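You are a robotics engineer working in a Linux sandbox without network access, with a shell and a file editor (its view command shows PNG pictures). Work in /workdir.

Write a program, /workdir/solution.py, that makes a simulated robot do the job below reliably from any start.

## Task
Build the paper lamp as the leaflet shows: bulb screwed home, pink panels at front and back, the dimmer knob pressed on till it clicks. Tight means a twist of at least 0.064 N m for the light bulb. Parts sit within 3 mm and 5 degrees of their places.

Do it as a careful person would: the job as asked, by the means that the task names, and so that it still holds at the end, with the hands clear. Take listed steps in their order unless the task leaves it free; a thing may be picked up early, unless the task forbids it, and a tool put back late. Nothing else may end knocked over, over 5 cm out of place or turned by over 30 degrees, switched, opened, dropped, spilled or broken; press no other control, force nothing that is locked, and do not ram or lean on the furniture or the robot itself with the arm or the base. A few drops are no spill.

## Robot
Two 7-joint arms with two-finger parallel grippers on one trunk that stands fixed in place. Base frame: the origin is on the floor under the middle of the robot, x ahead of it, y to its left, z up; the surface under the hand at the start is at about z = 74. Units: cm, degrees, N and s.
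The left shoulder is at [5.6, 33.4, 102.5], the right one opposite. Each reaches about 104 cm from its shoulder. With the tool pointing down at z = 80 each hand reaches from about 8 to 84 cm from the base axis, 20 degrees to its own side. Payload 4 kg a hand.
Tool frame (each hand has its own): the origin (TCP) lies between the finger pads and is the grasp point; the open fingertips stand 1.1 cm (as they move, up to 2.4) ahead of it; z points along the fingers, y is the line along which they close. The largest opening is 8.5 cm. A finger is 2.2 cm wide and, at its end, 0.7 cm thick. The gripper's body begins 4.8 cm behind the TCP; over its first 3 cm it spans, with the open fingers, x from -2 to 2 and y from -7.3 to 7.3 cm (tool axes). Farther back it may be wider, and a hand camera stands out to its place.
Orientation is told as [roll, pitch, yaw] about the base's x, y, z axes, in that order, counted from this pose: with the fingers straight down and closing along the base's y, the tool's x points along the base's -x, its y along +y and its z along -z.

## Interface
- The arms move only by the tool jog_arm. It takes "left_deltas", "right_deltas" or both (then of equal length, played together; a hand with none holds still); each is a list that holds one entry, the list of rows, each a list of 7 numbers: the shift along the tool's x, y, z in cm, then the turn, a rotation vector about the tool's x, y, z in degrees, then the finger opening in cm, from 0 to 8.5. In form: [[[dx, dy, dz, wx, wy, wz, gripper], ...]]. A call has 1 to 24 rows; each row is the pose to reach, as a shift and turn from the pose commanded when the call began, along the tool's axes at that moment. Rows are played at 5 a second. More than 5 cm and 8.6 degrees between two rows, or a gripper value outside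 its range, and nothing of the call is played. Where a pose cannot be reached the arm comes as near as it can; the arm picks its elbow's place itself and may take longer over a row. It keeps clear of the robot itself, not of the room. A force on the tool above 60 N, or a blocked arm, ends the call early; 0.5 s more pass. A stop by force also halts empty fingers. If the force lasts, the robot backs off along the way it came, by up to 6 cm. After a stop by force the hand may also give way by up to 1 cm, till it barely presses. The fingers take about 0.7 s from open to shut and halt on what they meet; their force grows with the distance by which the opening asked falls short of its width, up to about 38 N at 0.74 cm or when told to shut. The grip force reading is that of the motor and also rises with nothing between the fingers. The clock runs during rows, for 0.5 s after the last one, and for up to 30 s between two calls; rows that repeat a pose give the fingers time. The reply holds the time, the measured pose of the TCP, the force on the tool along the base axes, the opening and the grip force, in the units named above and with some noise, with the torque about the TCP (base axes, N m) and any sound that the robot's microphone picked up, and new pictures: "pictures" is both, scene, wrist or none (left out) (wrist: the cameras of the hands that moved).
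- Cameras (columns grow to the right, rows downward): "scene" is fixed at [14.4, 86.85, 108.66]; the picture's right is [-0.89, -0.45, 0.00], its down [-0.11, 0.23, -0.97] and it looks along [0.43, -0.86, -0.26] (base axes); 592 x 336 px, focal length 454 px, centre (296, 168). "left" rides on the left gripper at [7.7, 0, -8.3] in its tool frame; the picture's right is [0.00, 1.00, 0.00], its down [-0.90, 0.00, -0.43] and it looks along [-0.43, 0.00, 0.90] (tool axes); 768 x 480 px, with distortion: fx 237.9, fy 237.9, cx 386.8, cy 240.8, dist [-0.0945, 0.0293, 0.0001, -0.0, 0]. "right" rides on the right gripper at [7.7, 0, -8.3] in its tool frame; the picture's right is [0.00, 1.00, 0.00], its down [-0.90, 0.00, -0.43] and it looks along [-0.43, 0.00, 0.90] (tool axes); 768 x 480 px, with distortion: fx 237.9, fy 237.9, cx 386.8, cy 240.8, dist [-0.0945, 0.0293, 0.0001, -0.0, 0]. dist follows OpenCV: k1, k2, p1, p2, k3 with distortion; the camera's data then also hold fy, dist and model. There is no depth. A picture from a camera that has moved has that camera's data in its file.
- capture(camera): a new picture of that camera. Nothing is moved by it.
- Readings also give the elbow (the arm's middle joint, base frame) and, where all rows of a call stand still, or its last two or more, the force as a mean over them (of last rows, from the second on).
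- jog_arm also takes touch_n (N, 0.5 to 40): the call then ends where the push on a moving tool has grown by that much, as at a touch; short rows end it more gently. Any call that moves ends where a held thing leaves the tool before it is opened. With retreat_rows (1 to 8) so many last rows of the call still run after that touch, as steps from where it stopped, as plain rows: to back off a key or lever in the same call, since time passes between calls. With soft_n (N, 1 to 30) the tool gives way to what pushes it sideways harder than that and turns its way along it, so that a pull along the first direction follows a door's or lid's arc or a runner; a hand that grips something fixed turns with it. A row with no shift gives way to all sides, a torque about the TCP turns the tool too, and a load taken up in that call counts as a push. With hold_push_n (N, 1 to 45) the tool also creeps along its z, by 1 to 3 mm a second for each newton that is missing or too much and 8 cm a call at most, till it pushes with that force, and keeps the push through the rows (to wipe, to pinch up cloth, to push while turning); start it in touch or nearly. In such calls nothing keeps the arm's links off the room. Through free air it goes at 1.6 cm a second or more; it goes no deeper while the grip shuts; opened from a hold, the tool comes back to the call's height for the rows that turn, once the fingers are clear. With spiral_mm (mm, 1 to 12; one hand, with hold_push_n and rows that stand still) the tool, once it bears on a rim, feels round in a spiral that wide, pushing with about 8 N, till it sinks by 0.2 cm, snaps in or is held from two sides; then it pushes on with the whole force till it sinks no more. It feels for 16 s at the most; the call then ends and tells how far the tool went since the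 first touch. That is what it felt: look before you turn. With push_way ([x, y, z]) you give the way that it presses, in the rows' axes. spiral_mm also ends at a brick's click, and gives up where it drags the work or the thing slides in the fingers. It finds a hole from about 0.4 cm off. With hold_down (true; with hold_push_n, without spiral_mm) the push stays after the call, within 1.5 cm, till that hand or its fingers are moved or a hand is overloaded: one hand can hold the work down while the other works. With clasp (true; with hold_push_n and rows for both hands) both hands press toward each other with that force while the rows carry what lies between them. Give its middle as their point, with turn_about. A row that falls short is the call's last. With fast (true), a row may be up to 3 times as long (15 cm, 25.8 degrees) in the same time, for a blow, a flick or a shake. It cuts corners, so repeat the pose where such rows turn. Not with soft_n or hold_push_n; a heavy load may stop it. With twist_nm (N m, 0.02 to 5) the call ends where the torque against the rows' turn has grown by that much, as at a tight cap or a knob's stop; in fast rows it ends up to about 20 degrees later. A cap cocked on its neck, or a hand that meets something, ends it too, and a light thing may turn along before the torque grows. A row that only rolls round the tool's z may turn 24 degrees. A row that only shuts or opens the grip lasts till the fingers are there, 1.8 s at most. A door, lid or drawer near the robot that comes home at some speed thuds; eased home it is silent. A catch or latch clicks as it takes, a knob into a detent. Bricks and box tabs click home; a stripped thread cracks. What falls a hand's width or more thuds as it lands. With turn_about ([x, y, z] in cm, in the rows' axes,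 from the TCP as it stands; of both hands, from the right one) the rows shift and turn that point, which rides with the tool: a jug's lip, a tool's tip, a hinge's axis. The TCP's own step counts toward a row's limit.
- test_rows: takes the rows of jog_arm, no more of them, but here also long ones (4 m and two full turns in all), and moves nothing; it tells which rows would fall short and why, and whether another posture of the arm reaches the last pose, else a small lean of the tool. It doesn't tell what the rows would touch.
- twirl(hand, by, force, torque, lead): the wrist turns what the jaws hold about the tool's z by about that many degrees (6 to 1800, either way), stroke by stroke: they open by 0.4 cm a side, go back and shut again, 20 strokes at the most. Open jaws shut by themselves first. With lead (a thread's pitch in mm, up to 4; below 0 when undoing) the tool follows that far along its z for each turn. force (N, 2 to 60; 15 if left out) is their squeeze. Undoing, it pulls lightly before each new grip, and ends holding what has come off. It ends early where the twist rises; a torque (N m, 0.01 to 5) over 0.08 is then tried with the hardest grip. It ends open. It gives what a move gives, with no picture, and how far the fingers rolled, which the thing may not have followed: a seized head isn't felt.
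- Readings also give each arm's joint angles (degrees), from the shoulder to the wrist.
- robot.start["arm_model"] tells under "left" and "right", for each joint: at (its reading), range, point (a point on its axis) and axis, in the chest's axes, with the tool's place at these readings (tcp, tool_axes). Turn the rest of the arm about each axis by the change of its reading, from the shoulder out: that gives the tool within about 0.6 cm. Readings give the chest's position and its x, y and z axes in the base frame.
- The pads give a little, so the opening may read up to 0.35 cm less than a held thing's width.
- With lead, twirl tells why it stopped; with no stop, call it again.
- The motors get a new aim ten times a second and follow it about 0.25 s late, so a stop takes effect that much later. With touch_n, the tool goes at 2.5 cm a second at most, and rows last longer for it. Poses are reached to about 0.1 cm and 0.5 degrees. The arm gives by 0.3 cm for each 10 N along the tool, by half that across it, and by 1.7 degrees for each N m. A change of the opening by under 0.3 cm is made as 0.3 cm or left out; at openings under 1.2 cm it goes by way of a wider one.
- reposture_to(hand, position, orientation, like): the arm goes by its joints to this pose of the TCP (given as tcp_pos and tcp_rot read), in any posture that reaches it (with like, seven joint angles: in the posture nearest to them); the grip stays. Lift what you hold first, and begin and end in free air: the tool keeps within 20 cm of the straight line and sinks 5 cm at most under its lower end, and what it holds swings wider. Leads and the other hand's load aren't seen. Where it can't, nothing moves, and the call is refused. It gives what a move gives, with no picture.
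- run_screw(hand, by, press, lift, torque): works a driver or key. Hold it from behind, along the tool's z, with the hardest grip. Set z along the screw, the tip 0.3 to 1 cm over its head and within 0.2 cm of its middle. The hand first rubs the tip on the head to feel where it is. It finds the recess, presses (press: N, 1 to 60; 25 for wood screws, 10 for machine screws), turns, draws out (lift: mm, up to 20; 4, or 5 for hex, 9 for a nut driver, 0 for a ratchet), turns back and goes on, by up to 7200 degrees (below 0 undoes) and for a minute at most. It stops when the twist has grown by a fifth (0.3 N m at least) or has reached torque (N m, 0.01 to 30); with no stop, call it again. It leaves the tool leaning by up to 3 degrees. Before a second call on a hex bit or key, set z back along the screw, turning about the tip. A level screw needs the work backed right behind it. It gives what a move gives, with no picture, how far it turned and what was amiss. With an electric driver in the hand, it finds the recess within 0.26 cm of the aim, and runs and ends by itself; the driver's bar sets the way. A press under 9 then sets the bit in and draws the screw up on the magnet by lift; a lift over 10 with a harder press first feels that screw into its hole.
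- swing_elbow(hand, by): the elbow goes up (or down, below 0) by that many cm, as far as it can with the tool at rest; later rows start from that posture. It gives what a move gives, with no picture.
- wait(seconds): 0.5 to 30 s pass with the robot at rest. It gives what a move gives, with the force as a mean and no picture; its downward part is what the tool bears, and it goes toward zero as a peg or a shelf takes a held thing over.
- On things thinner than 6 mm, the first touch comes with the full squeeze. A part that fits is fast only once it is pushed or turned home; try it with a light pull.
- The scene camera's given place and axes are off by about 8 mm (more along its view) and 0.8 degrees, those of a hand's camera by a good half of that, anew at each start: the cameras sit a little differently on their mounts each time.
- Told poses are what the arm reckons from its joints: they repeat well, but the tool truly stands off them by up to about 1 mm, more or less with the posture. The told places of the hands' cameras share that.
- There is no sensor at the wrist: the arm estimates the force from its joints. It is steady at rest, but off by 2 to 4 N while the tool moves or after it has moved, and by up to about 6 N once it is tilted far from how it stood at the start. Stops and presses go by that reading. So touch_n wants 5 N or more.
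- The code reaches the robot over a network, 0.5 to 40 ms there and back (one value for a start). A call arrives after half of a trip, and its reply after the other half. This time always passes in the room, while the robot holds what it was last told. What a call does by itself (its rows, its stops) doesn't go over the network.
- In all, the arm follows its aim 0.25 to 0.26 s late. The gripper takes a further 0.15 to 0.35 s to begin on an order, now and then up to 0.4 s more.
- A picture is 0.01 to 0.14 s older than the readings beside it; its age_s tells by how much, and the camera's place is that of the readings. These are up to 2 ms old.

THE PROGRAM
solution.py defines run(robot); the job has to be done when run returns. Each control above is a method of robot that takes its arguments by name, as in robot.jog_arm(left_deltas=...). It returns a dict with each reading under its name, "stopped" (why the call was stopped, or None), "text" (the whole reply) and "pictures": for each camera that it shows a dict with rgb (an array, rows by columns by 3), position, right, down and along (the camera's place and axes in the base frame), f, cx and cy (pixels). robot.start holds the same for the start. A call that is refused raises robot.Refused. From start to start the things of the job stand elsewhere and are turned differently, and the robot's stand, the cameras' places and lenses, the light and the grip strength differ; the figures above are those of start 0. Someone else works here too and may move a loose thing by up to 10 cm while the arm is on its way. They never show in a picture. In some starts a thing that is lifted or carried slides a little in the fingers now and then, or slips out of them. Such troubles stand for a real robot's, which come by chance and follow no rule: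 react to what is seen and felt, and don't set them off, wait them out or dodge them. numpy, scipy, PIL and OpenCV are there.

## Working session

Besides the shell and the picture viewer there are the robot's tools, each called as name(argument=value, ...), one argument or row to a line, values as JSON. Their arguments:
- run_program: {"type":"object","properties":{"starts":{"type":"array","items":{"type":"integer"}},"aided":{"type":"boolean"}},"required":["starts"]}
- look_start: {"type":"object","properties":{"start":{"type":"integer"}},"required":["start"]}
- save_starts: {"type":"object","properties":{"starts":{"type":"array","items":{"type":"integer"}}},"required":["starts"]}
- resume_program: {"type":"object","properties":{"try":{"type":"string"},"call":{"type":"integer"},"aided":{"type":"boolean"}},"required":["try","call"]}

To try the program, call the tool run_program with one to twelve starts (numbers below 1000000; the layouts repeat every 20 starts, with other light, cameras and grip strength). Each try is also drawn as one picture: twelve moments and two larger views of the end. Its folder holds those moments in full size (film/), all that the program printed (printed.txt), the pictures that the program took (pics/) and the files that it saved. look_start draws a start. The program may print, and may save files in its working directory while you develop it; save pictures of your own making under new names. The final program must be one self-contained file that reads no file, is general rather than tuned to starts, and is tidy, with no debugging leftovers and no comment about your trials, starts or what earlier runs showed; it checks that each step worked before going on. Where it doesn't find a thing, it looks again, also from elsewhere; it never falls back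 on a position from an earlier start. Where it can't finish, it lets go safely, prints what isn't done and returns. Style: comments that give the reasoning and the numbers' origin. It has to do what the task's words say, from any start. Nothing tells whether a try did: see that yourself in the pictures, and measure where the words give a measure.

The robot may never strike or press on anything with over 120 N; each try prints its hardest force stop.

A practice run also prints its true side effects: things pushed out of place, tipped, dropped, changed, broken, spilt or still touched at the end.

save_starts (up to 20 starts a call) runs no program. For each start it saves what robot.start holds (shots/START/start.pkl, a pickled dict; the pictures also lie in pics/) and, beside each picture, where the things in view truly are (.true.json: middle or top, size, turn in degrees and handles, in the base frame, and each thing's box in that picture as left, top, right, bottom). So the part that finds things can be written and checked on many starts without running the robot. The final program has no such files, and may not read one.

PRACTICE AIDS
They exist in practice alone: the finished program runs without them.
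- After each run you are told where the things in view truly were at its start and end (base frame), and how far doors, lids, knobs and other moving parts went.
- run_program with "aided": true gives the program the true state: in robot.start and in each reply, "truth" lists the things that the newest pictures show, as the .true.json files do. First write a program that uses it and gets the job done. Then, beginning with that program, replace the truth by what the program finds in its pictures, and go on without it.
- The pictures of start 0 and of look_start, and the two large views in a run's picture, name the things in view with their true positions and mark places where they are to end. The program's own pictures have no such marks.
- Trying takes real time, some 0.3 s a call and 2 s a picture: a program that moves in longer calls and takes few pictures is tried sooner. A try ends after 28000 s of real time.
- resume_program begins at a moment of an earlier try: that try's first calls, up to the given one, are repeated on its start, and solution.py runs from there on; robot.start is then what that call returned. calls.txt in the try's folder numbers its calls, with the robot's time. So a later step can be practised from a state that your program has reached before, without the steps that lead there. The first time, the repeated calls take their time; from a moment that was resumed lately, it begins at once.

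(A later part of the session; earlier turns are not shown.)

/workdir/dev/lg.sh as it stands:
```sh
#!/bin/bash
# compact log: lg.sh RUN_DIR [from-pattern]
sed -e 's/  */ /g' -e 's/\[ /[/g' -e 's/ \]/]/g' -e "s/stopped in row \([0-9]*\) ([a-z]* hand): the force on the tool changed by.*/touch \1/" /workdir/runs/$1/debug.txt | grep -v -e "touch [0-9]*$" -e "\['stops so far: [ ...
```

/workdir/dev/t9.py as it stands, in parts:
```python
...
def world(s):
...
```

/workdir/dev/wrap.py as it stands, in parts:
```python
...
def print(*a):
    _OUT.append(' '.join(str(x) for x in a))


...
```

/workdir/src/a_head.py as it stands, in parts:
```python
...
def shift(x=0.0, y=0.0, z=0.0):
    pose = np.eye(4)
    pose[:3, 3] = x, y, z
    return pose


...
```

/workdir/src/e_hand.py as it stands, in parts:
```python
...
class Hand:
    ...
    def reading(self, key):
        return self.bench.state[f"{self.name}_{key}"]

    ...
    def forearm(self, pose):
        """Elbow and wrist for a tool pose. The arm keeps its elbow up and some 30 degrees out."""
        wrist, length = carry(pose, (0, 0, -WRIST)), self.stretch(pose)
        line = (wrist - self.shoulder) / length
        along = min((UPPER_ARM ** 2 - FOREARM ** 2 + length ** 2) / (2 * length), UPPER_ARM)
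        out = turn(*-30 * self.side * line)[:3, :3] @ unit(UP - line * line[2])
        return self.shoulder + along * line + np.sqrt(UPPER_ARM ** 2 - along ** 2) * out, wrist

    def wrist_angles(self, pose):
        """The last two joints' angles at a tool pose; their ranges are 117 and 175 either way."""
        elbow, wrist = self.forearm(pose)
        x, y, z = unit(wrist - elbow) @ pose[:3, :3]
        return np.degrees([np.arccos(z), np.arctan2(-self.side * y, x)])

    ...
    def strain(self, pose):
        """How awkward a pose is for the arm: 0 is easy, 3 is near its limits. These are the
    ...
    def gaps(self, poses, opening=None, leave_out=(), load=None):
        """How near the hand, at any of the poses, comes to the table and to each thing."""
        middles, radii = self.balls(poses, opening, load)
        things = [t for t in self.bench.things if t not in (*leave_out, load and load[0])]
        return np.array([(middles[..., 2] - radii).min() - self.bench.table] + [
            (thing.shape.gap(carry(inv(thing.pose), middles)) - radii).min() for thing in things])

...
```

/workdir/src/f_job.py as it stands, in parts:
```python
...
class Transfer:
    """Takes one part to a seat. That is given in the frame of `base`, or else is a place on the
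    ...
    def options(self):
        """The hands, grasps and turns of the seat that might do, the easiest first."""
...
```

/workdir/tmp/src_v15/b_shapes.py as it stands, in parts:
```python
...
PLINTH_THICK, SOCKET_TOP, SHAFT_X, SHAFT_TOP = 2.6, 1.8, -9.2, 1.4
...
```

```bash
cd /workdir; tail -22 dev/t9.py; cat > tmp/q.py <<'E'
__name__='x'
exec(open('/workdir/dev/t9.py').read())
b=world(0);h=b.hands[0]
print(h.forearm(h.pose),h.reading('elbow'),h.wrist_angles(h.pose),h.strain(h.pose),h.swing,h.gaps([h.pose]))
tr=Transfer(b,b.knob,shift(SHAFT_X,0,.15),b.plinth);print(len(tr.options()))
E
python3 tmp/q.py
```

```text
        elif 'bulb' in n and t['tilt']>50: b.bulb.pose=shift(x,y,z)@turn(z=a)@turn(y=78)@shift(z=1.45);b.bulb.local[2,3]=75.75
        elif 'bulb' in n: b.bulb.pose=shift(x,y,z+1.45)
    c=np.mean([p['centre'] for p in pan],0);b.rack.pose=shift(c[0],c[1],76.6)@turn(z=pan[0]['yaw']-90)
    b.panels=[b.panels[i] for i in (1,3,0,2)]
    b.things=[b.plinth,b.holder,b.rack,b.frame,b.lid,b.knob,b.bulb]+b.posts+b.panels
    return b
if __name__=='__main__':
  for s in eval(sys.argv[1]):
    b=world(s);posts=sorted(b.posts,key=lambda post:norm((post.pose-b.plinth.pose)[:2,3]))
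    jobs=[(b.bulb,shift(z=5.55)),(b.knob,shift(SHAFT_X,0,.15))]+[(p,shift(a*5.2,c*5.2)) for p,(a,c) in zip(posts,CORNERS)]+list(zip(b.panels,[shift(0,POST_PITCH),shift(0,-POST_PITCH),shift(POST_PITCH)@turn(z=90),shift(-POST_PITCH)@turn(z=90)]))+[(b.frame,shift(z=14)),(b.lid,shift(z=15.2))]
    o=[];t0=time.time()
    for p,seat in jobs:
        tr=Transfer(b,p,seat);op=tr.options();txt='NONE'
        for k,(c,h,g,an) in enumerate(op[:40]):
            take,put=p.pose@g,b.plinth.pose@seat@turn(z=an)@g
            r1=h.route(h.swing_at(h.home),raised(take,APPROACH),p.kind.opening)
            r2=h.route(h.swing_at(raised(take,LIFT)),raised(put,tr.hover),p.kind.width,(p,inv(g)))
            if r1 is not None and r2 is not None:
                a,z=h.swing_at(take),h.swing_at(put)
                txt='%s%.1f/%.0f,%.0f%s'%(h.name[0],c,norm(a[3:5]),norm(z[3:5]),'#%d'%k if k else '');break
        o.append(txt);p.carrier,p.local=b.plinth,seat
    print(s,' '.join(o),'%.0fs'%(time.time()-t0),flush=True)
(array([ 17.61,  45.09, 141.22]), array([ 45.23,  30.21, 138.34])) [23.41, 52.7, 135.41] [ 84.65 151.6 ] 1.8971446258293252 [ 45.23  30.1  107.39  -0.2   -0.     0.1 ] [32.32 37.49 36.36 60.87 31.17 29.12 57.07 32.15 28.94 27.74 27.44 27.87 62.29 70.82 58.14 66.52]
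63
```

```bash
cd /workdir && sed -i 's/tr=Transfer(b,p,seat);/tr=Transfer(b,p,seat,b.plinth);/' dev/t9.py && (python3 dev/t9.py "range(0,20,2)" > tmp/p0.txt 2>&1 & python3 dev/t9.py "range(1,20,2)" > tmp/p1.txt 2>&1; wait); cat tmp/p0.txt tmp/p1.txt
```

```text
0 l3.4/25,53 r2.3/0,0 l4.8/25,25 l3.1/0,0 l3.4/0,0 l1.5/0,0 r4.0/0,0 r1.3/0,0 r2.2/15,15 r0.4/0,0 l1.2/0,0 l2.3/15,15 6s
2 r11.2/15,63 r4.9/0,0 l2.4/0,0 l0.7/0,0 l1.5/0,0 l0.6/0,0 r1.8/0,0 r0.8/0,0 r0.5/0,0 r0.2/0,0 l1.1/10,10 l1.4/15,15 6s
4 l2.7/25,53 r2.3/0,0 l3.8/25,25 l1.9/0,0 l2.3/0,0 l1.1/0,0 r2.6/0,0 r0.8/0,0 r1.4/15,15 r0.2/0,0 l0.8/0,0 l1.6/15,15 5s
6 l3.7/30,48 r7.0/0,0 r2.3/25,25 l2.3/0,0 l3.3/0,0 l1.4/0,0 r1.3/0,0 r0.8/0,0 r0.3/0,0 r0.2/0,0 r0.8/0,0 l2.5/30,30 7s
8 r3.8/40,38 r4.0/0,0 l1.3/0,0 l0.3/0,0 l1.1/0,0 l0.2/0,0 r2.8/0,0 r0.8/0,0 r1.1/15,15 r0.6/0,0 l2.1/20,20 l1.9/30,30 5s
10 l2.5/48,30 r2.7/0,0 l3.4/0,0 l1.2/0,0 l1.8/0,0 l0.6/0,0 r4.1/0,0 r1.0/0,0 r1.7/15,15 r0.7/0,0 l0.8/0,0 l1.1/15,15 8s
12 r5.5/30,48 r4.3/0,0 l3.4/0,0 l1.1/0,0 l1.7/0,0 l0.6/0,0 r2.5/0,0 r0.7/0,0 r1.3/15,15 r0.1/0,0 l0.8/0,0 l1.6/15,15 6s
14 l3.0/25,53 r2.7/0,0 l4.0/25,25 l2.0/0,0 l2.3/0,0 l1.2/0,0 r5.3/15,15 r2.0/0,0 r2.5/15,15 r1.1/15,15 l0.4/0,0 l1.1/0,0 6s
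16 NONE l4.4/0,0 l3.4/0,0 l1.3/0,0 l1.9/0,0 l0.8/0,0 r4.1/0,0 r0.9/0,0 r1.7/15,15 r0.6/0,0 l0.4/0,0 l0.6/0,0 4s
18 NONE r2.9/0,0 l3.3/25,25 l1.6/0,0 l1.6/0,0 l0.4/0,0 r5.2/15,15 r2.0/0,0 r2.4/15,15 r1.0/15,15 l0.4/0,0 l1.8/15,15 4s
1 l3.3/25,53 r4.8/0,0 l2.3/0,0 l0.7/0,0 l1.5/0,0 l0.6/0,0 r1.9/0,0 r0.9/0,0 r0.6/0,0 r0.3/0,0 l1.7/10,10 l1.4/15,15 6s
3 r2.6/30,30 r4.4/0,0 r3.8/38,38 l2.9/0,0 l3.4/0,0 l1.4/0,0 r1.6/0,0 r0.8/0,0 r1.0/0,0 r0.3/0,0 r1.4/0,0 l2.3/0,0 5s
5 r2.2/30,30 r3.3/0,0 r3.5/38,38 l2.7/0,0 l3.3/0,0 l1.4/0,0 r1.5/0,0 r0.7/0,0 r0.9/0,0 r0.2/0,0 l1.5/0,0 l2.4/30,30 5s
7 l5.0/15,63 r4.0/0,0 l2.1/0,0 l0.3/0,0 l1.2/0,0 l0.2/0,0 r4.0/0,0 r0.9/0,0 r2.2/15,15 r0.6/0,0 l0.4/0,0 l1.1/15,15 6s
9 l7.2/15,63 r4.1/0,0 l1.6/0,0 l0.3/0,0 l1.1/0,0 l0.2/0,0 r2.8/0,0 r0.8/0,0 r1.1/15,15 r0.6/0,0 l0.9/10,10 l2.2/30,30 7s
11 l3.2/30,48 r2.7/0,0 l5.6/25,25 l3.5/25,25 l3.7/25,25 l1.6/0,0 r2.6/0,0 r1.0/0,0 r1.9/15,15 r0.2/0,0 r1.2/0,0 l2.5/30,30 7s
13 l3.1/25,53 r3.6/0,0 l3.4/0,0 l1.1/0,0 l1.7/0,0 l0.6/0,0 r2.5/0,0 r0.7/0,0 r1.2/15,15 r0.2/0,0 l0.7/0,0 l1.4/0,0 7s
15 l8.9/48,30 l4.3/0,0 l1.4/0,0 l0.4/0,0 l1.2/0,0 l0.1/0,0 r2.9/0,0 r0.8/0,0 r1.1/15,15 r0.6/0,0 l0.7/10,10 l1.9/30,30 5s
17 r8.5/15,63 r5.2/0,0 r2.9/38,38 l2.0/0,0 l2.7/0,0 l1.0/0,0 r1.5/0,0 r0.7/0,0 r0.9/0,0 r0.2/0,0 r1.3/0,0 l2.6/30,30 4s
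19 l5.3/15,63 r4.3/0,0 l2.3/0,0 l0.6/0,0 l1.4/0,0 l0.6/0,0 r1.8/0,0 r0.8/0,0 r0.5/0,0 r0.2/0,0 l1.2/10,10 l1.9/30,30 5s
```

run_program(
  starts=[42,56,49,48],
)

```text
start 42: the program ran to its end; ended at 691 s after 515 calls; force stops 0; side effects: none; picture: runs/016_start42/film.png
truly, at the start (base frame, cm): grooved post middle [60.0, 27.7, 83.2], turned -91.0 degrees; grooved post middle [59.9, 22.5, 83.2], turned -91.0 degrees; grooved post middle [59.8, 17.3, 83.2], turned -91.0 degrees; grooved post middle [59.7, 12.1, 83.2], turned -91.0 degrees; pink lamp panel middle [58.9, -21.0, 81.5], turned -1.0 degrees; white lamp panel middle [58.8, -26.0, 81.5], turned -1.0 degrees; pink lamp panel middle [58.7, -30.6, 81.5], turned -1.0 degrees; white lamp panel middle [58.6, -35.6, 81.5], turned -1.0 degrees; top frame middle [35.7, 15.5, 74.6], turned -75.0 degrees; lamp lid middle [42.8, 30.1, 75.6], turned 4.0 degrees; light bulb middle [51.6, 7.5, 75.4], turned -38.0 degrees; dimmer knob middle [33.9, -19.2, 74.8], turned -95.0 degrees; lamp plinth middle [45.9, -5.0, 76.2], turned -90.0 degrees; panel holder middle [58.7, -28.3, 75.3], turned -91.0 degrees; lamp leaflet middle [77.9, -2.3, 87.3], turned -91.0 degrees; post holder middle [59.8, 17.2, 75.1], turned -91.0 degrees
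truly, at the end (base frame, cm): grooved post middle [42.8, 0.1, 83.6], turned 180.0 degrees; grooved post middle [42.7, -10.3, 83.6], turned -90.0 degrees; grooved post middle [53.1, 0.1, 83.6], turned -91.0 degrees; grooved post middle [53.1, -10.3, 83.6], turned -90.0 degrees; pink lamp panel middle [42.7, -5.1, 83.5], turned 90.0 degrees; white lamp panel middle [48.0, -10.3, 83.5], turned 0.0 degrees; white lamp panel middle [48.0, 0.1, 83.5], turned 0.0 degrees; top frame middle [48.0, -5.1, 91.2], turned 0.0 degrees; lamp lid middle [47.9, -5.1, 92.7], turned 90.0 degrees; dimmer knob middle [38.7, -5.1, 77.5], turned -94.0 degrees; panel holder middle [58.7, -28.4, 75.3], turned -91.0 degrees; post holder middle [59.8, 17.2, 75.1], turned -91.0 degrees; lamp plinth middle [45.9, -5.1, 76.2], turned -90.0 degrees
The lamp is built.
calls 515 pictures 116 real 1287 cpu 60

start 56: the program ran to its end; ended at 783 s after 560 calls; force stops 0; side effects: none; picture: runs/016_start56/film.png
truly, at the start (base frame, cm): grooved post middle [68.0, 24.8, 83.2], turned -94.0 degrees; grooved post middle [67.6, 19.6, 83.2], turned -94.0 degrees; grooved post middle [67.3, 14.4, 83.2], turned -94.0 degrees; grooved post middle [66.9, 9.2, 83.2], turned -94.0 degrees; pink lamp panel middle [60.7, -20.6, 81.5], turned -3.0 degrees; white lamp panel middle [60.4, -25.6, 81.5], turned -3.0 degrees; pink lamp panel middle [60.1, -30.1, 81.5], turned -3.0 degrees; white lamp panel middle [59.8, -35.1, 81.5], turned -3.0 degrees; top frame middle [41.1, 21.6, 74.6], turned -156.0 degrees; lamp lid middle [48.7, 43.4, 75.6], turned 157.0 degrees; light bulb middle [56.8, 13.9, 75.4], turned -40.0 degrees; dimmer knob middle [33.9, -14.4, 74.8], turned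 146.0 degrees; lamp plinth middle [50.9, 0.0, 76.2], turned -90.0 degrees; panel holder middle [60.2, -27.9, 75.3], turned -93.0 degrees; post holder middle [67.3, 14.3, 75.1], turned -94.0 degrees
truly, at the end (base frame, cm): grooved post middle [47.7, 5.2, 83.6], turned 180.0 degrees; grooved post middle [47.7, -5.2, 83.6], turned -90.0 degrees; grooved post middle [58.1, 5.1, 83.6], turned -90.0 degrees; grooved post middle [58.1, -5.3, 83.6], turned 180.0 degrees; pink lamp panel middle [47.7, 0.0, 83.5], turned 90.0 degrees; white lamp panel middle [52.9, -5.3, 83.5], turned -1.0 degrees; white lamp panel middle [52.9, 5.2, 83.5], turned -1.0 degrees; top frame middle [52.9, -0.1, 91.2], turned -90.0 degrees; lamp lid middle [52.8, 0.0, 92.7], turned 90.0 degrees; dimmer knob middle [43.7, 0.0, 77.5], turned 146.0 degrees; panel holder middle [60.2, -28.0, 75.3], turned -92.0 degrees
The lamp is built.
calls 560 pictures 122 real 1440 cpu 78

start 49: the program ran to its end; ended at 803 s after 574 calls; force stops 0; side effects: none; picture: runs/016_start49/film.png
truly, at the start (base frame, cm): grooved post middle [62.6, 28.4, 83.2], turned -90.0 degrees; grooved post middle [62.6, 23.2, 83.2], turned -90.0 degrees; grooved post middle [62.5, 18.0, 83.2], turned -90.0 degrees; grooved post middle [62.5, 12.8, 83.2], turned -90.0 degrees; pink lamp panel middle [54.9, -17.6, 81.5], turned 7.0 degrees; white lamp panel middle [55.5, -22.6, 81.5], turned 7.0 degrees; pink lamp panel middle [56.1, -27.1, 81.5], turned 7.0 degrees; white lamp panel middle [56.7, -32.1, 81.5], turned 7.0 degrees; top frame middle [38.1, 17.3, 74.6], turned -108.0 degrees; lamp lid middle [30.2, 33.0, 75.6], turned -164.0 degrees; light bulb middle [51.2, 18.7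, 75.4], turned 130.0 degrees; dimmer knob middle [36.9, -15.2, 74.8], turned -145.0 degrees; panel holder middle [55.8, -24.9, 75.3], turned -83.0 degrees; lamp plinth middle [45.9, 0.0, 76.2], turned -90.0 degrees; lamp leaflet middle [79.9, -7.0, 87.3], turned -86.0 degrees; post holder middle [62.5, 17.9, 75.1], turned -90.0 degrees
truly, at the end (base frame, cm): grooved post middle [42.7, 5.1, 83.6], turned 179.0 degrees; grooved post middle [42.7, -5.3, 83.6], turned -90.0 degrees; grooved post middle [53.1, 5.2, 83.6], turned -91.0 degrees; grooved post middle [53.1, -5.2, 83.6], turned -90.0 degrees; white lamp panel middle [48.0, -5.2, 83.5], turned 1.0 degrees; pink lamp panel middle [42.7, -0.1, 83.5], turned 90.0 degrees; white lamp panel middle [47.9, 5.2, 83.5], turned 0.0 degrees; top frame middle [47.9, 0.0, 91.2], turned -90.0 degrees; lamp lid middle [47.8, 0.0, 92.7], turned -90.0 degrees; dimmer knob middle [38.7, -0.1, 77.5], turned -147.0 degrees; panel holder middle [55.8, -24.9, 75.3], turned -82.0 degrees; post holder middle [62.5, 17.9, 75.1], turned -90.0 degrees
The lamp is built.
calls 574 pictures 123 real 1467 cpu 79

start 48: the program ran to its end; ended at 795 s after 560 calls; force stops 0; side effects: none; picture: runs/016_start48/film.png
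truly, at the start (base frame, cm): grooved post middle [56.1, 33.4, 83.2], turned -79.0 degrees; grooved post middle [57.1, 28.3, 83.2], turned -79.0 degrees; grooved post middle [58.2, 23.2, 83.2], turned -79.0 degrees; grooved post middle [59.2, 18.1, 83.2], turned -79.0 degrees; pink lamp panel middle [57.5, -22.0, 81.5], turned 7.0 degrees; white lamp panel middle [58.1, -26.9, 81.5], turned 7.0 degrees; pink lamp panel middle [58.7, -31.5, 81.5], turned 7.0 degrees; white lamp panel middle [59.4, -36.4, 81.5], turned 7.0 degrees; top frame middle [31.4, 24.0, 74.6], turned -24.0 degrees; lamp lid middle [32.0, 40.9, 75.6], turned -57.0 degrees; light bulb middle [46.1, 16.3, 75.4], turned -131.0 degrees; dimmer knob middle [38.8, -17.9, 74.8], turned -170.0 degrees; post holder middle [58.2, 23.1, 75.1], turned -79.0 degrees; lamp plinth middle [45.9, 0.0, 76.2], turned -90.0 degrees; panel holder middle [58.4, -29.2, 75.3], turned -83.0 degrees; beige kit box middle [81.9, 52.0, 77.5], turned -87.0 degrees
truly, at the end (base frame, cm): grooved post middle [42.7, 5.1, 83.6], turned 180.0 degrees; grooved post middle [42.7, -5.3, 83.6], turned -90.0 degrees; grooved post middle [53.1, 5.1, 83.6], turned -90.0 degrees; grooved post middle [53.1, -5.3, 83.6], turned -90.0 degrees; pink lamp panel middle [42.7, -0.1, 83.5], turned 89.0 degrees; white lamp panel middle [47.9, -5.3, 83.5], turned 0.0 degrees; white lamp panel middle [47.9, 5.1, 83.5], turned 0.0 degrees; top frame middle [47.9, -0.1, 91.2], turned -180.0 degrees; lamp lid middle [47.9, -0.1, 92.8], turned 0.0 degrees; dimmer knob middle [38.7, 0.0, 77.5], turned -169.0 degrees; panel holder middle [58.4, -29.1, 75.3], turned -82.0 degrees; post holder middle [58.2, 23.1, 75.1], turned -79.0 degrees
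The lamp is built.
calls 560 pictures 120 real 1401 cpu 59
```

```bash
cd /workdir; for s in 42 56 49 48; do echo "#### $s"; W=200 dev/lg.sh 016_start$s | grep -E "short|Setback|no viewpoint|plan|bulb home|press|REFUSED|twirl|calibrated|pink \[|again" | cut -c1-190 | head -40; done
```

```text
#### 42
calibrated left 0.98 [0.23 0.24 -0.69 -0.42 -0.07 0.58] [47.92 -4.98 76.54 0. 0. -0.13]
calibrated right 0.99 [0.16 0.29 -0.32 -0.26 -0.04 0.45] [47.96 -5.02 76.61 0. 0. -0.12]
pink [0. 0.63 0. 0.8]
 plan 4.1 right [49.56 7.56 76.8 -0.4 -29.98 -180.76] [53.34 -119.11] [48.77 -5.49 82.99 24.09 41.52 -210.12] [89.8 -52.31]
 [97 183s twirl] ['fingers rolled: 720.0', 'strokes: 6']
 [98 216s twirl] ['fingers rolled: 312.0', 'strokes: 4', 'stopped: the twist at the wrist rose to the torque asked for']
 bulb home True 0.97 [-0. 0.01 4.84 -0.1 -0.7 -0.]
 plan 4.9 right [33.87 -19.18 76.69 0. -0. -90.3] [33.92 -0.59] [38.78 -5.08 79.39 0.04 -0.11 -90.18] [45.65 9.26]
 press [-3.9, -6.0, 24.6] 4.095355531470133 heard: snap
 plan 2.4 left [59.78 12.18 89.44 0.19 0.02 89.22] [71.79 48.82] [53.22 -10.38 89.89 0.06 -0.11 89.72] [81.14 33.3]
 plan 0.7 left [59.82 17.32 89.47 0.02 0.02 88.8] [69.86 52.9] [53.2 0.09 89.84 0.08 -0.07 89.7] [72.15 34.83]
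 plan 1.5 left [59.88 22.6 89.44 -0.09 0.06 88.83] [68.53 57.31] [42.72 -10.21 89.77 0.04 0. 89.68] [71.32 19.66]
 plan 0.6 left [59.99 27.79 89.43 -0.15 0.07 178.8] [67.82 -27.75] [42.84 0.15 89.8 -0.01 0.02 89.73] [64.21 21.84]
 plan 1.2 right [58.63 -35.57 87.18 0.01 0.01 -180.88] [63.37 -23.95] [48.01 0.14 89.13 -0.05 -0.02 -180.3] [67.08 -62.57]
 plan 1.4 right [58.84 -26. 87.19 0.01 -0. -181.15] [64.04 -34.02] [47.98 -10.38 89.19 0.12 -0.17 -180.27] [61.64 -57.13]
 plan 0.4 right [58.76 -30.57 87.17 0.01 -0.02 -181.05] [63.48 -29.45] [53.23 -5.21 89.23 0.09 -0.19 -90.41] [68.07 35.97]
 plan 0.2 right [58.74 -21.06 87.04 0.01 -0.06 -180.65] [64.59 -38.17] [42.82 -5.15 89.2 0.07 0.1 -90.16] [60.82 23.48]
 plan 1.1 left [40.9 16.48 76.66 9.73 2.52 104.59] [51.5 -0.3] [48.5 0.16 93.35 0.17 10.06 179.65] [83.06 -51.65]
 plan 1.4 left [43.33 29.81 77.91 6.64 13.48 153.82] [58.35 -18.68] [48.18 -4.55 95.09 -12.88 7.36 239.86] [69.76 -109.77]
#### 56
calibrated left 0.99 [-0.25 0.53 0.28 0.39 0.02 0.05] [52.89 -0.03 76.64 0. 0. -0.1]
calibrated right 0.95 [0.42 -0.29 -0.31 0.08 0.39 0.11] [52.96 -0.02 76.56 0. 0. 0.39]
pink [0. 0.65 0. 0.72]
 plan 3.2 left [54.84 13.94 76.82 -1.04 -24.97 -2.4] [38.76 71.06] [53.45 0.85 82.86 -46.08 26.19 60.39] [66.59 117.3]
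 [104 179s twirl] ['fingers rolled: 720.0', 'strokes: 5']
 [105 221s twirl] ['fingers rolled: 330.0', 'strokes: 4', 'stopped: the twist at the wrist rose to the torque asked for']
 bulb home True 0.9 [-0. 0.02 4.83 -0.47 -0.06 0.]
 plan 4.4 left [33.84 -14.59 76.64 0. 0. 89.82] [54.42 2.84] [43.63 -0.12 79.37 -0.03 -0.07 90.2] [51.93 16.36]
 press [-6.9, 9.0, 28.5] 4.08694353143197 heard: snap
 plan 3.4 right [67. 9.21 89.54 37.92 -2.43 -273.69] [51.09 -113.6] [58.09 -5.26 89.92 -0.16 -38.01 -0.23] [52.36 71.91]
 plan 1.3 left [67.24 14.51 89.47 -0.12 -0.15 86.65] [79.61 61.52] [58.04 5.09 89.85 -0.06 0.02 90.36] [73.79 42.17]
 plan 1.9 left [67.63 19.63 89.51 -0.15 -0.07 86.13] [78.33 65.75] [47.64 -5.22 89.89 0.01 -0.04 89.74] [71.12 26.46]
 again at 1.46 [1.7, 1.3, 0.4]
 again at 1.58 [-1.0, 2.3, 1.2]
 again at 1.77 [0.0, 0.9, 0.6]
 plan 0.8 left [67.99 24.85 89.52 -0.17 -0.05 176.15] [77.51 -20.05] [47.74 5.19 89.93 0.01 0.08 89.68] [65.08 30.54]
 plan 3.4 right [59.73 -34.95 87.15 -0.79 -14.96 -183.1] [44.01 -40.93] [52.91 5.15 89.23 -0.13 -15.05 -180.29] [62.15 -75.18]
 plan 1.5 right [60.3 -25.56 87.17 -0.01 0.02 -182.79] [65.56 -34.68] [52.86 -5.33 89.17 -0.01 -0.27 -179.95] [67.64 -54.11]
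 plan 1.6 right [60.12 -30.12 87.17 -0.62 -14.98 -182.31] [45.3 -46.21] [58.01 -0.04 89.14 14.9 -0.19 -89.89] [59.3 48.23]
 plan 0.6 right [60.48 -20.61 87.14 -0.03 0.01 -182.13] [66.68 -38.12] [47.72 -0.16 89.08 0.19 -0.21 -89.85] [66.14 27.47]
 again at 14.01 [-0.8, 0.7, -0.4]
 plan 0.5 left [45.75 23.67 76.51 -0.05 -0.01 114.84] [40.43 5.1] [52.95 5.22 93.13 0.13 -0. 179.93] [73.44 -52.21]
 plan 0.6 left [48.71 43.43 77.68 0. -0.01 156.49] [44.09 -4.11] [52.91 -0.11 94.96 0.27 0.07 89.58] [79.27 36.49]
#### 49
calibrated left 0.96 [0.28 -0.1 0.75 0.03 0.03 0.42] [47.83 -0.02 76.54 0. 0. -0.13]
calibrated right 0.96 [0.72 -0.08 0.97 -0.29 0.31 -0.33] [47.9 -0.04 76.64 0. 0. 0.3]
pink [0. 0.87 0. 0.79]
 plan 1.8 left [52.42 18.39 77.03 0. -0. -12.28] [47.84 139.18] [49.3 34.39 77.03 0. 0. 77.72] [42.94 61.31]
 plan 2.4 left [49.58 35.27 76.53 -46.91 10.6 257.27] [64.11 -49.73] [48.05 0.4 83.28 -26.05 15. 59.98] [50.18 93.51]
 [149 251s twirl] ['fingers rolled: 720.0', 'strokes: 6']
 [150 293s twirl] ['fingers rolled: 343.0', 'strokes: 5', 'stopped: the twist at the wrist rose to the torque asked for']
 bulb home True 0.93 [0.03 -0.04 4.9 1.29 -0.47 -0.]
 plan 4.1 right [36.84 -15.06 76.7 0. -0. -89.11] [36.98 5.94] [38.66 -0.04 79.35 0.16 -0.09 -90.02] [48.34 8.56]
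 press [-5.1, -5.2, 27.2] 4.04455207131835 heard: snap
 plan 1.6 left [62.58 12.81 89.5 0.03 -0.09 89.95] [74.42 51.7] [53.19 -5.13 89.96 0.02 -0.1 90.51] [76.07 32.76]
 plan 0.3 left [62.53 17.99 89.5 0.03 0.13 89.41] [72.74 55.75] [53.04 5.21 89.85 0.02 0.04 90.06] [69.07 36.51]
 plan 1.1 left [62.56 23.22 89.46 -0.05 0.18 89.43] [71.43 59.9] [42.61 -5.2 89.84 0.05 -0. 89.97] [67.51 19.77]
 plan 0.2 left [62.59 28.43 89.44 -0.05 0.17 179.41] [70.64 -25.46] [42.67 5.15 89.82 0.13 0.09 90.21] [61.8 23.48]
 plan 2.2 right [56.66 -32.66 87.26 -0.01 0. -172.55] [61.63 -20.41] [47.84 5.15 89.08 0.05 0.15 -179.98] [70.28 -63.61]
 plan 1.4 right [55.47 -22.51 87.24 -0. -0.01 -172.58] [61.62 -32.03] [47.99 -5.29 89.23 0.15 -0.1 -179.59] [63.94 -59.46]
 plan 1.1 right [54.84 -17.49 87.23 1.98 -14.88 -172.45] [44.88 -55.69] [53.11 -0. 89.22 15.05 0.02 -89.55] [54.01 43.6]
 plan 0.6 right [56.16 -27.09 87.3 0.01 0.01 -172.23] [61.6 -26.46] [42.72 -0.14 89.21 0.09 -0.11 -89.49] [63.16 21.5]
 plan 0.9 left [39.97 22.13 76.72 2.97 9.54 162.4] [47.67 -39.76] [48.32 5.27 93.4 0.02 10.06 180.4] [80.08 -49.98]
 plan 2.2 left [31.31 32.71 77.96 7.14 29.14 166.24] [62.24 -28.12] [48.35 0.95 95.07 -25.94 14.84 240.22] [64.98 -91.32]
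#### 48
calibrated left 0.98 [-0.05 0.43 0.77 -0.19 -0.09 -0.15] [47.89 0.01 76.57 0. 0. 0.06]
calibrated right 0.95 [0.32 0.1 -0.21 -0.38 -0.17 -0.09] [47.92 0.02 76.5 0. 0. -0.01]
pink [0. 0.82 0. 0.85]
 plan 3.1 left [46.22 18.67 76.47 -47.92 2.53 266.98] [32.34 -46.07] [48.23 0.56 83.13 -25.98 15.01 59.99] [50.33 93.67]
 [106 215s twirl] ['fingers rolled: 720.0', 'strokes: 6']
 [107 256s twirl] ['fingers rolled: 343.0', 'strokes: 5', 'stopped: the twist at the wrist rose to the torque asked for']
 bulb home True 0.92 [0.04 -0.03 4.89 0.7 0.58 -0.]
 plan 4.0 right [38.85 -17.95 76.57 0. -0. -90.66] [37.12 10.39] [38.69 0. 79.39 0.11 -0.01 -90.17] [48.53 8.63]
 press [-5.6, -7.6, 30.3] 4.1949544380295976 heard: snap
 plan 1.3 left [59.21 18.23 89.49 0.1 0.01 101.98] [69.06 39.71] [53.08 -5.27 89.81 -0.05 -0.07 89.77] [75.8 33.31]
 plan 0.3 left [58.17 23.25 89.5 -0.07 0.15 101.52] [66.99 43.62] [53.09 5.11 89.89 0.05 0.02 89.88] [69.22 36.68]
 plan 1.1 left [57.16 28.38 89.47 -0.12 0.17 101.44] [65.33 47.84] [42.73 -5.26 89.85 0.04 0.15 89.94] [67.75 20.13]
 again at 1.56 [-1.4, -0.1, 0.9]
 again at 1.58 [-2.5, 0.7, 0.8]
 again at 1.64 [-1.7, -0.2, 1.6]
 plan 0.2 left [56.14 33.51 89.43 -0.14 0.16 191.47] [64.17 -37.39] [42.75 5.15 89.86 0.09 0.22 90.03] [61.95 23.96]
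 plan 2.3 right [59.41 -36.34 87.09 -0. -0. -172.6] [64.02 -14.29] [47.97 5.16 89.14 -0.01 0.13 -180.14] [70.53 -63.62]
 plan 1.3 right [58.1 -26.85 87.11 -0.01 -0.01 -172.55] [63.14 -25.35] [47.89 -5.29 89.08 0.1 -0.07 -180.11] [63.75 -60.19]
 plan 1.0 right [58.69 -31.22 87.13 1.96 -14.87 -172.46] [42.13 -32.91] [53.07 -0.12 89.08 15.12 -0.2 -90.27] [53.39 42.73]
 plan 0.6 right [57.47 -21.78 87.15 -0.01 0.02 -172.36] [63.5 -30.46] [42.71 -0.07 89.09 0.04 0.04 -90.07] [63.21 20.97]
 plan 2.1 left [29.95 18.86 76.66 8.11 18.28 156.13] [50.03 -41.88] [47.14 5.21 93.3 -0.1 -19.96 -0.29] [56.84 94.85]
 plan 1.9 left [33.1 40.96 77.85 -1.39 29.97 182.67] [65.39 -25.43] [48.48 1.01 95.05 -25.91 14.9 239.94] [65.23 -90.94]
```

View /workdir/runs/016_start56/film.png

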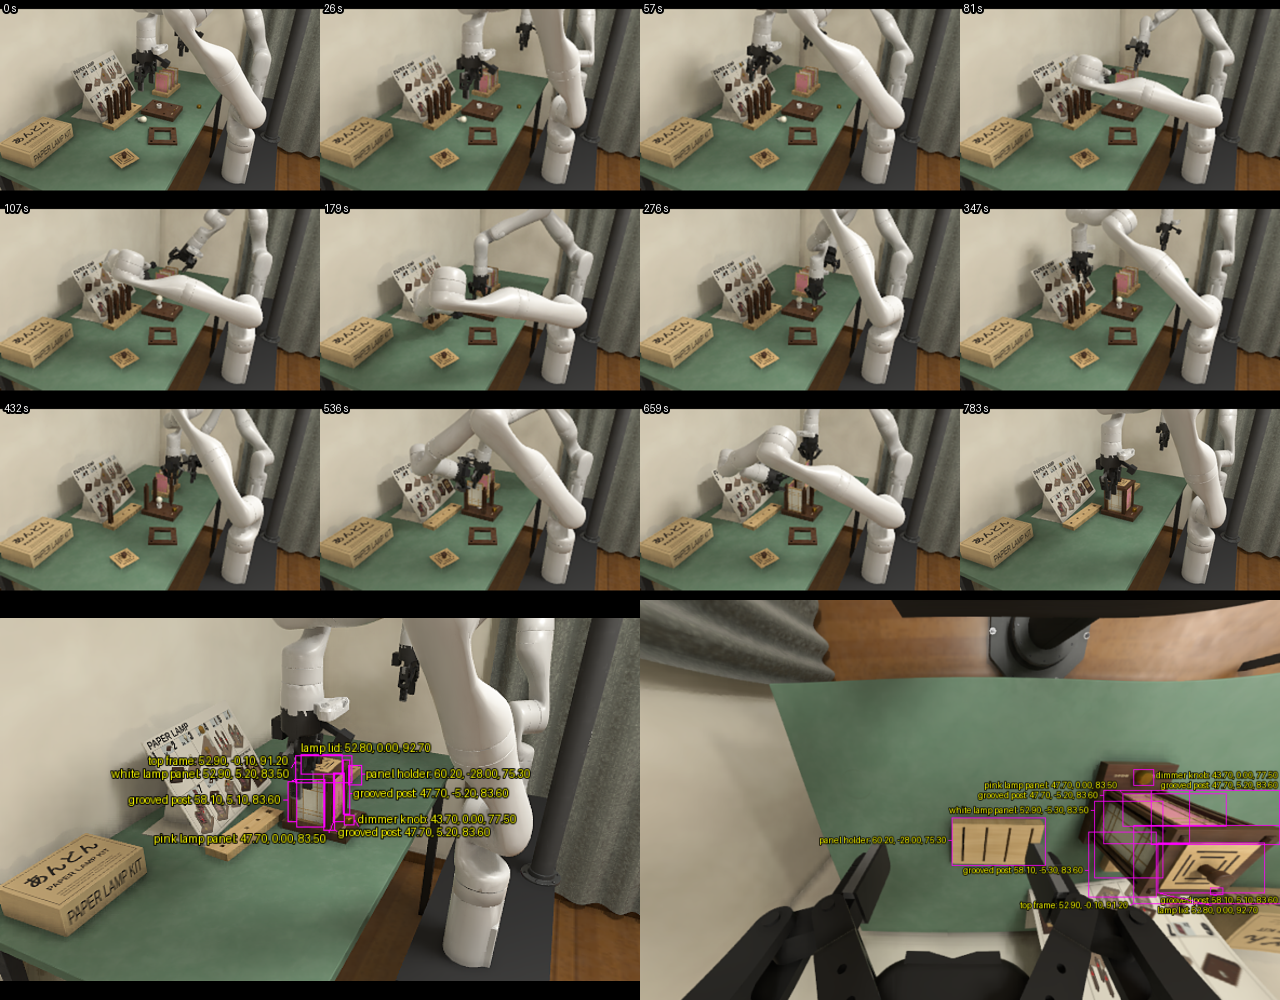

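```bash
cd /workdir && W=200 dev/lg.sh 016_start56 | grep -E "look|==|short" | awk '{k=$3" "$8$9$10; if(k!=p[$3]) print; p[$3]=k}' | sed -e 's/call [0-9]* //' | cut -c1-150 | head -70; tail -5 runs/016_start56/calls.txt | cut -c1-200
```

```text
 look 0 left t 7.1 [40. 36. 104. -0.3 -0.1 0.1] q [-65 21 -80 100 21 76 161] [77. 158.] elbow 142
 look 1 right t 8.7 [40. -36. 104. 0. -0.2 0.2] q [-65 21 -80 100 22 77 161] [78. 158.] elbow 142
 look 2 left t 13.8 [46.7 4.3 97.5 -12.5 -17.9 139.9] q [10 19 -32 105 19 38 -12] [47. -34.] elbow 142
 look 3 left t 16.3 [46.8 4.3 97.6 -13. -17.9 69.7] q [-3 24 -51 105 33 41 46] [46. 36.] elbow 141
 look 4 left t 18.7 [47.6 3.7 97.6 -20.6 -28.4 0.2] q [-11 23 -60 117 60 26 90] [33. 82.] elbow 141
 look 5 left t 20.2 [52.5 0.2 85.6 -4.5 -6.1 -0.1] q [7 53 -54 84 49 60 110] [55. 117.] elbow 128
 look 6 right t 30.1 [47.4 -4.1 97.7 12.9 -17.9 -140.4] q [10 20 -32 104 19 38 -12] [47. -33.] elbow 142
 look 7 right t 32.5 [47.2 -4.2 97.7 12.9 -18.1 -69.8] q [-2 24 -50 104 32 41 47] [47. 37.] elbow 141
 look 8 right t 35.2 [48. -3.5 97.6 20.5 -28.4 0.1] q [-10 24 -59 116 60 26 91] [33. 83.] elbow 141
 look 9 right t 36.6 [52.9 -0. 85.6 4.5 -6.3 -0.3] q [7 53 -55 83 50 61 109] [55. 116.] elbow 128
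 look 10 left t 41.9 [40. 36. 104. -0.3 -0. 0.] q [-66 29 -89 100 29 80 152] [78. 158.] elbow 140
 look 11 right t 43.0 [40.1 -36. 104. 0.1 0.2 0.2] q [-65 29 -89 100 29 81 152] [78. 158.] elbow 140
 look 12 left t 45.7 [59.9 28.1 103.9 0.2 -9.9 0.] q [-28 40 -68 74 43 80 144] [75. 152.] elbow 135
 look 13 right t 47.6 [60. -27.9 104. -0.2 -10. -0.1] q [-28 40 -68 74 43 81 144] [75. 152.] elbow 135
== bulb
 look 14 left t 60.5 [54.8 13.9 83.9 -1.3 -24.8 -2.5] q [3 38 -35 112 74 32 91] [41. 87.] elbow 136
 look 15 left t 64.5 [55. 14. 80.3 -1. -25.2 -2.6] q [7 42 -30 114 84 29 80] [39. 78.] elbow 134
 look 16 left t 82.9 [53.5 0.9 86.3 -46.1 26.4 60.3] q [-15 76 -65 68 10 67 94] [69. 115.] elbow 113
 look 17 right t 82.9 [47.6 -15.2 94.9 61. 10.9 -179.9] q [-39 51 -46 99 -30 59 22] [61. 25.] elbow 129
 look 18 left t 93.2 [53.4 1. 84.2 -49.1 27.6 57.6] q [-16 80 -66 68 10 66 99] [69. 122.] elbow 110
 look 19 right t 93.2 [46.4 -7.1 99.4 0.2 -34.9 -60.1] q [22 15 -32 113 55 44 30] [62. 18.] elbow 143
 look 20 left t 106.5 [53.4 0.8 90. -46.8 27.1 59.9] q [-15 73 -66 67 8 70 93] [72. 113.] elbow 115
 look 22 right t 119.3 [52.9 -0. 87.8 0.2 0. -90.] q [18 48 -33 72 26 67 37] [69. 34.] elbow 131
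 look 23 left t 119.3 [51.2 17.8 85.2 -61.2 10.9 119.8] q [-43 72 -56 91 -7 54 71] [60. 92.] elbow 116
 look 24 right t 223.3 [52.8 -0.1 87.3 -0.1 -0.8 -200.2] q [38 44 5 74 -3 62 -53] [68. -78.] elbow 133
 look 26 left t 235.5 [33.9 -14.6 83.7 0. -0. 90.] q [50 46 -18 80 15 56 19] [62. 6.] elbow 132
 look 27 left t 239.3 [33.9 -14.4 80.2 -0.1 0.1 89.2] q [50 49 -17 82 16 52 19] [58. 5.] elbow 130
 look 28 left t 254.1 [43.6 -0.1 82.8 0.2 -0.2 90.1] q [30 42 -19 92 17 49 35] [56. 18.] elbow 134
 look 29 right t 254.1 [41.4 -18.3 82.6 61. 10.8 -120.2] q [-39 60 -32 111 -36 51 106] [49. 103.] elbow 124
 look 30 left t 257.1 [43.7 0. 80.7 -0.5 0.1 90.1] q [29 43 -19 93 17 46 35] [53. 18.] elbow 133
 look 32 left t 267.2 [43.7 0.1 86.3 -0.9 -0.1 89.6] q [28 38 -21 91 15 53 37] [59. 21.] elbow 136
 look 34 left t 275.5 [43.7 -0. 82.4 -0.2 0.1 90.1] q [29 42 -19 92 17 49 35] [55. 19.] elbow 134
 look 35 right t 275.5 [44.4 -18.4 95.2 61. 11. -239.7] q [-20 39 -6 105 -51 78 -14] [62. -33.] elbow 135
 look 36 right t 295.8 [67. 9.3 96.6 37.8 -2.3 -273.7] q [25 53 10 50 -47 68 -99] [60. -118.] elbow 128
 look 37 right t 298.9 [66.9 9.2 93. 37.8 -2.3 -273.7] q [25 54 9 54 -48 63 -95] [55. -116.] elbow 127
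 look 38 right t 323.0 [58.1 -5.2 93.9 -0.2 -38.1 -0.6] q [36 29 -6 104 60 31 90] [54. 79.] elbow 139
 look 39 left t 323.0 [53.5 9.8 89.8 -61.4 10.8 180.] q [-29 62 -46 89 -27 54 18] [58. 25.] elbow 123
 look 40 right t 326.2 [58.2 -5.3 91.9 0.5 -37.6 0.9] q [36 30 -4 105 63 28 88] [52. 77.] elbow 139
 look 41 left t 326.2 [53.5 9.9 89.8 -61.4 10.7 179.9] q [-29 62 -46 89 -27 54 18] [58. 25.] elbow 123
 look 42 right t 338.1 [58.1 -5.3 96.8 0.9 -38. 1.2] q [32 26 -10 102 56 33 98] [54. 85.] elbow 140
 look 44 left t 347.4 [67.2 14.4 96.4 0. 0.1 86.5] q [6 54 -35 41 28 90 65] [90. 64.] elbow 127
 look 45 left t 350.6 [67.4 14.6 93. -0.4 -0.2 86.1] q [5 55 -35 46 28 84 65] [84. 64.] elbow 127
 look 46 left t 366.3 [58. 5.1 94. 0.1 0.1 90.6] q [13 48 -35 61 26 78 46] [80. 43.] elbow 131
 look 47 right t 366.3 [45. 1.4 93.5 -12.1 -32.6 -120.1] q [70 31 13 98 36 51 -22] [76. -44.] elbow 138
 look 48 left t 370.3 [58.2 5.1 92. -0.1 0.5 89.7] q [12 49 -35 62 26 76 46] [77. 44.] elbow 130
 look 50 left t 380.7 [58.2 5.2 96.7 -0.1 0.3 89.9] q [13 47 -35 58 25 82 48] [84. 46.] elbow 132
 look 52 left t 388.4 [67.7 19.7 96.5 -0.1 0.2 86.3] q [1 53 -34 44 26 88 70] [89. 68.] elbow 128
 look 53 left t 391.5 [67.6 19.6 93. 0.2 -0.2 85.8] q [0 54 -34 50 27 82 69] [83. 67.] elbow 128
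 look 54 left t 409.7 [47.6 -5.2 94. 0. 0.2 89.6] q [25 44 -35 68 25 75 31] [77. 28.] elbow 133
 look 55 right t 409.7 [42.2 -20.4 90. 61. 10.8 -180.] q [-34 47 -21 109 -43 67 47] [58. 35.] elbow 132
 look 56 left t 417.9 [47.8 -4.6 92.2 -2.8 -0.1 89.6] q [22 44 -36 74 24 68 32] [70. 29.] elbow 133
 look 58 left t 427.8 [47.8 -4.3 92.1 -4.6 0.2 89.1] q [20 43 -37 75 23 66 34] [68. 30.] elbow 134
 look 60 left t 439.5 [47.9 -4.8 92. -1.5 -0.2 88.6] q [24 44 -35 72 24 70 32] [72. 29.] elbow 133
 look 61 right t 439.5 [42.4 -20.3 88. 60.9 10.7 -179.9] q [-33 49 -21 108 -43 65 48] [56. 36.] elbow 130
 look 62 left t 459.9 [47.7 -5. 96.9 -0.1 0.6 88.2] q [25 43 -35 65 23 79 35] [81. 31.] elbow 134
 look 63 right t 459.9 [42.4 -20.3 88.1 60.9 10.7 -179.9] q [-33 49 -21 108 -43 65 48] [56. 36.] elbow 130
 look 64 left t 464.4 [68. 24.9 96.4 -0.4 0.1 176.2] q [3 49 -12 48 9 84 -8] [87. -17.] elbow 130
 look 65 left t 467.5 [67.8 24.7 93. 0.3 -0.2 176.6] q [2 49 -14 53 11 79 -10] [82. -20.] elbow 130
 look 66 left t 481.1 [47.7 5.3 94. 0.2 0.5 89.5] q [12 36 -36 83 22 68 39] [71. 33.] elbow 137
 look 67 right t 481.1 [42.1 -9.7 90.1 60.9 10.8 -179.8] q [-24 46 -27 113 -53 55 46] [47. 37.] elbow 132
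 look 68 left t 484.3 [47.7 5.1 92. 0.1 0.1 89.2] q [13 38 -36 85 23 65 38] [68. 32.] elbow 136
 look 69 right t 484.3 [42.1 -9.8 90. 60.9 10.7 -179.9] q [-24 47 -27 113 -53 55 46] [46. 37.] elbow 132
 look 70 left t 492.7 [47.7 5.2 96.6 0. 0.1 88.7] q [12 35 -38 80 22 72 40] [74. 35.] elbow 137
== white panel
 look 72 right t 501.3 [59.8 -35. 94.1 -0.5 -14.8 -183.2] q [1 26 5 94 -4 45 2] [53. -33.] elbow 140
 look 73 right t 504.3 [59.8 -35.2 90.6 -1. -15. -183.1] q [1 29 5 97 -3 38 2] [48. -37.] elbow 139
 look 74 right t 524.4 [52.9 5.2 106.3 -0.2 -15.1 -180.3] q [44 33 0 59 11 77 -46] [84. -62.] elbow 138
 look 75 left t 524.4 [48.4 20.4 102.8 -61.2 10.6 180.2] q [-41 42 -41 92 -34 76 19] [74. 17.] elbow 134
 look 76 right t 528.2 [53.1 5.1 103.6 -0.2 -15. -180.3] q [44 34 0 63 11 72 -47] [81. -64.] elbow 137
 look 77 left t 528.2 [48.4 20.3 102.8 -61.1 10.6 180.2] q [-41 42 -41 92 -34 76 19] [74. 17.] elbow 134
556 774.4 s capture
557 775.0 s test_rows
558 778.0 s jog_arm
559 778.0 s test_rows
560 782.9 s jog_arm
```

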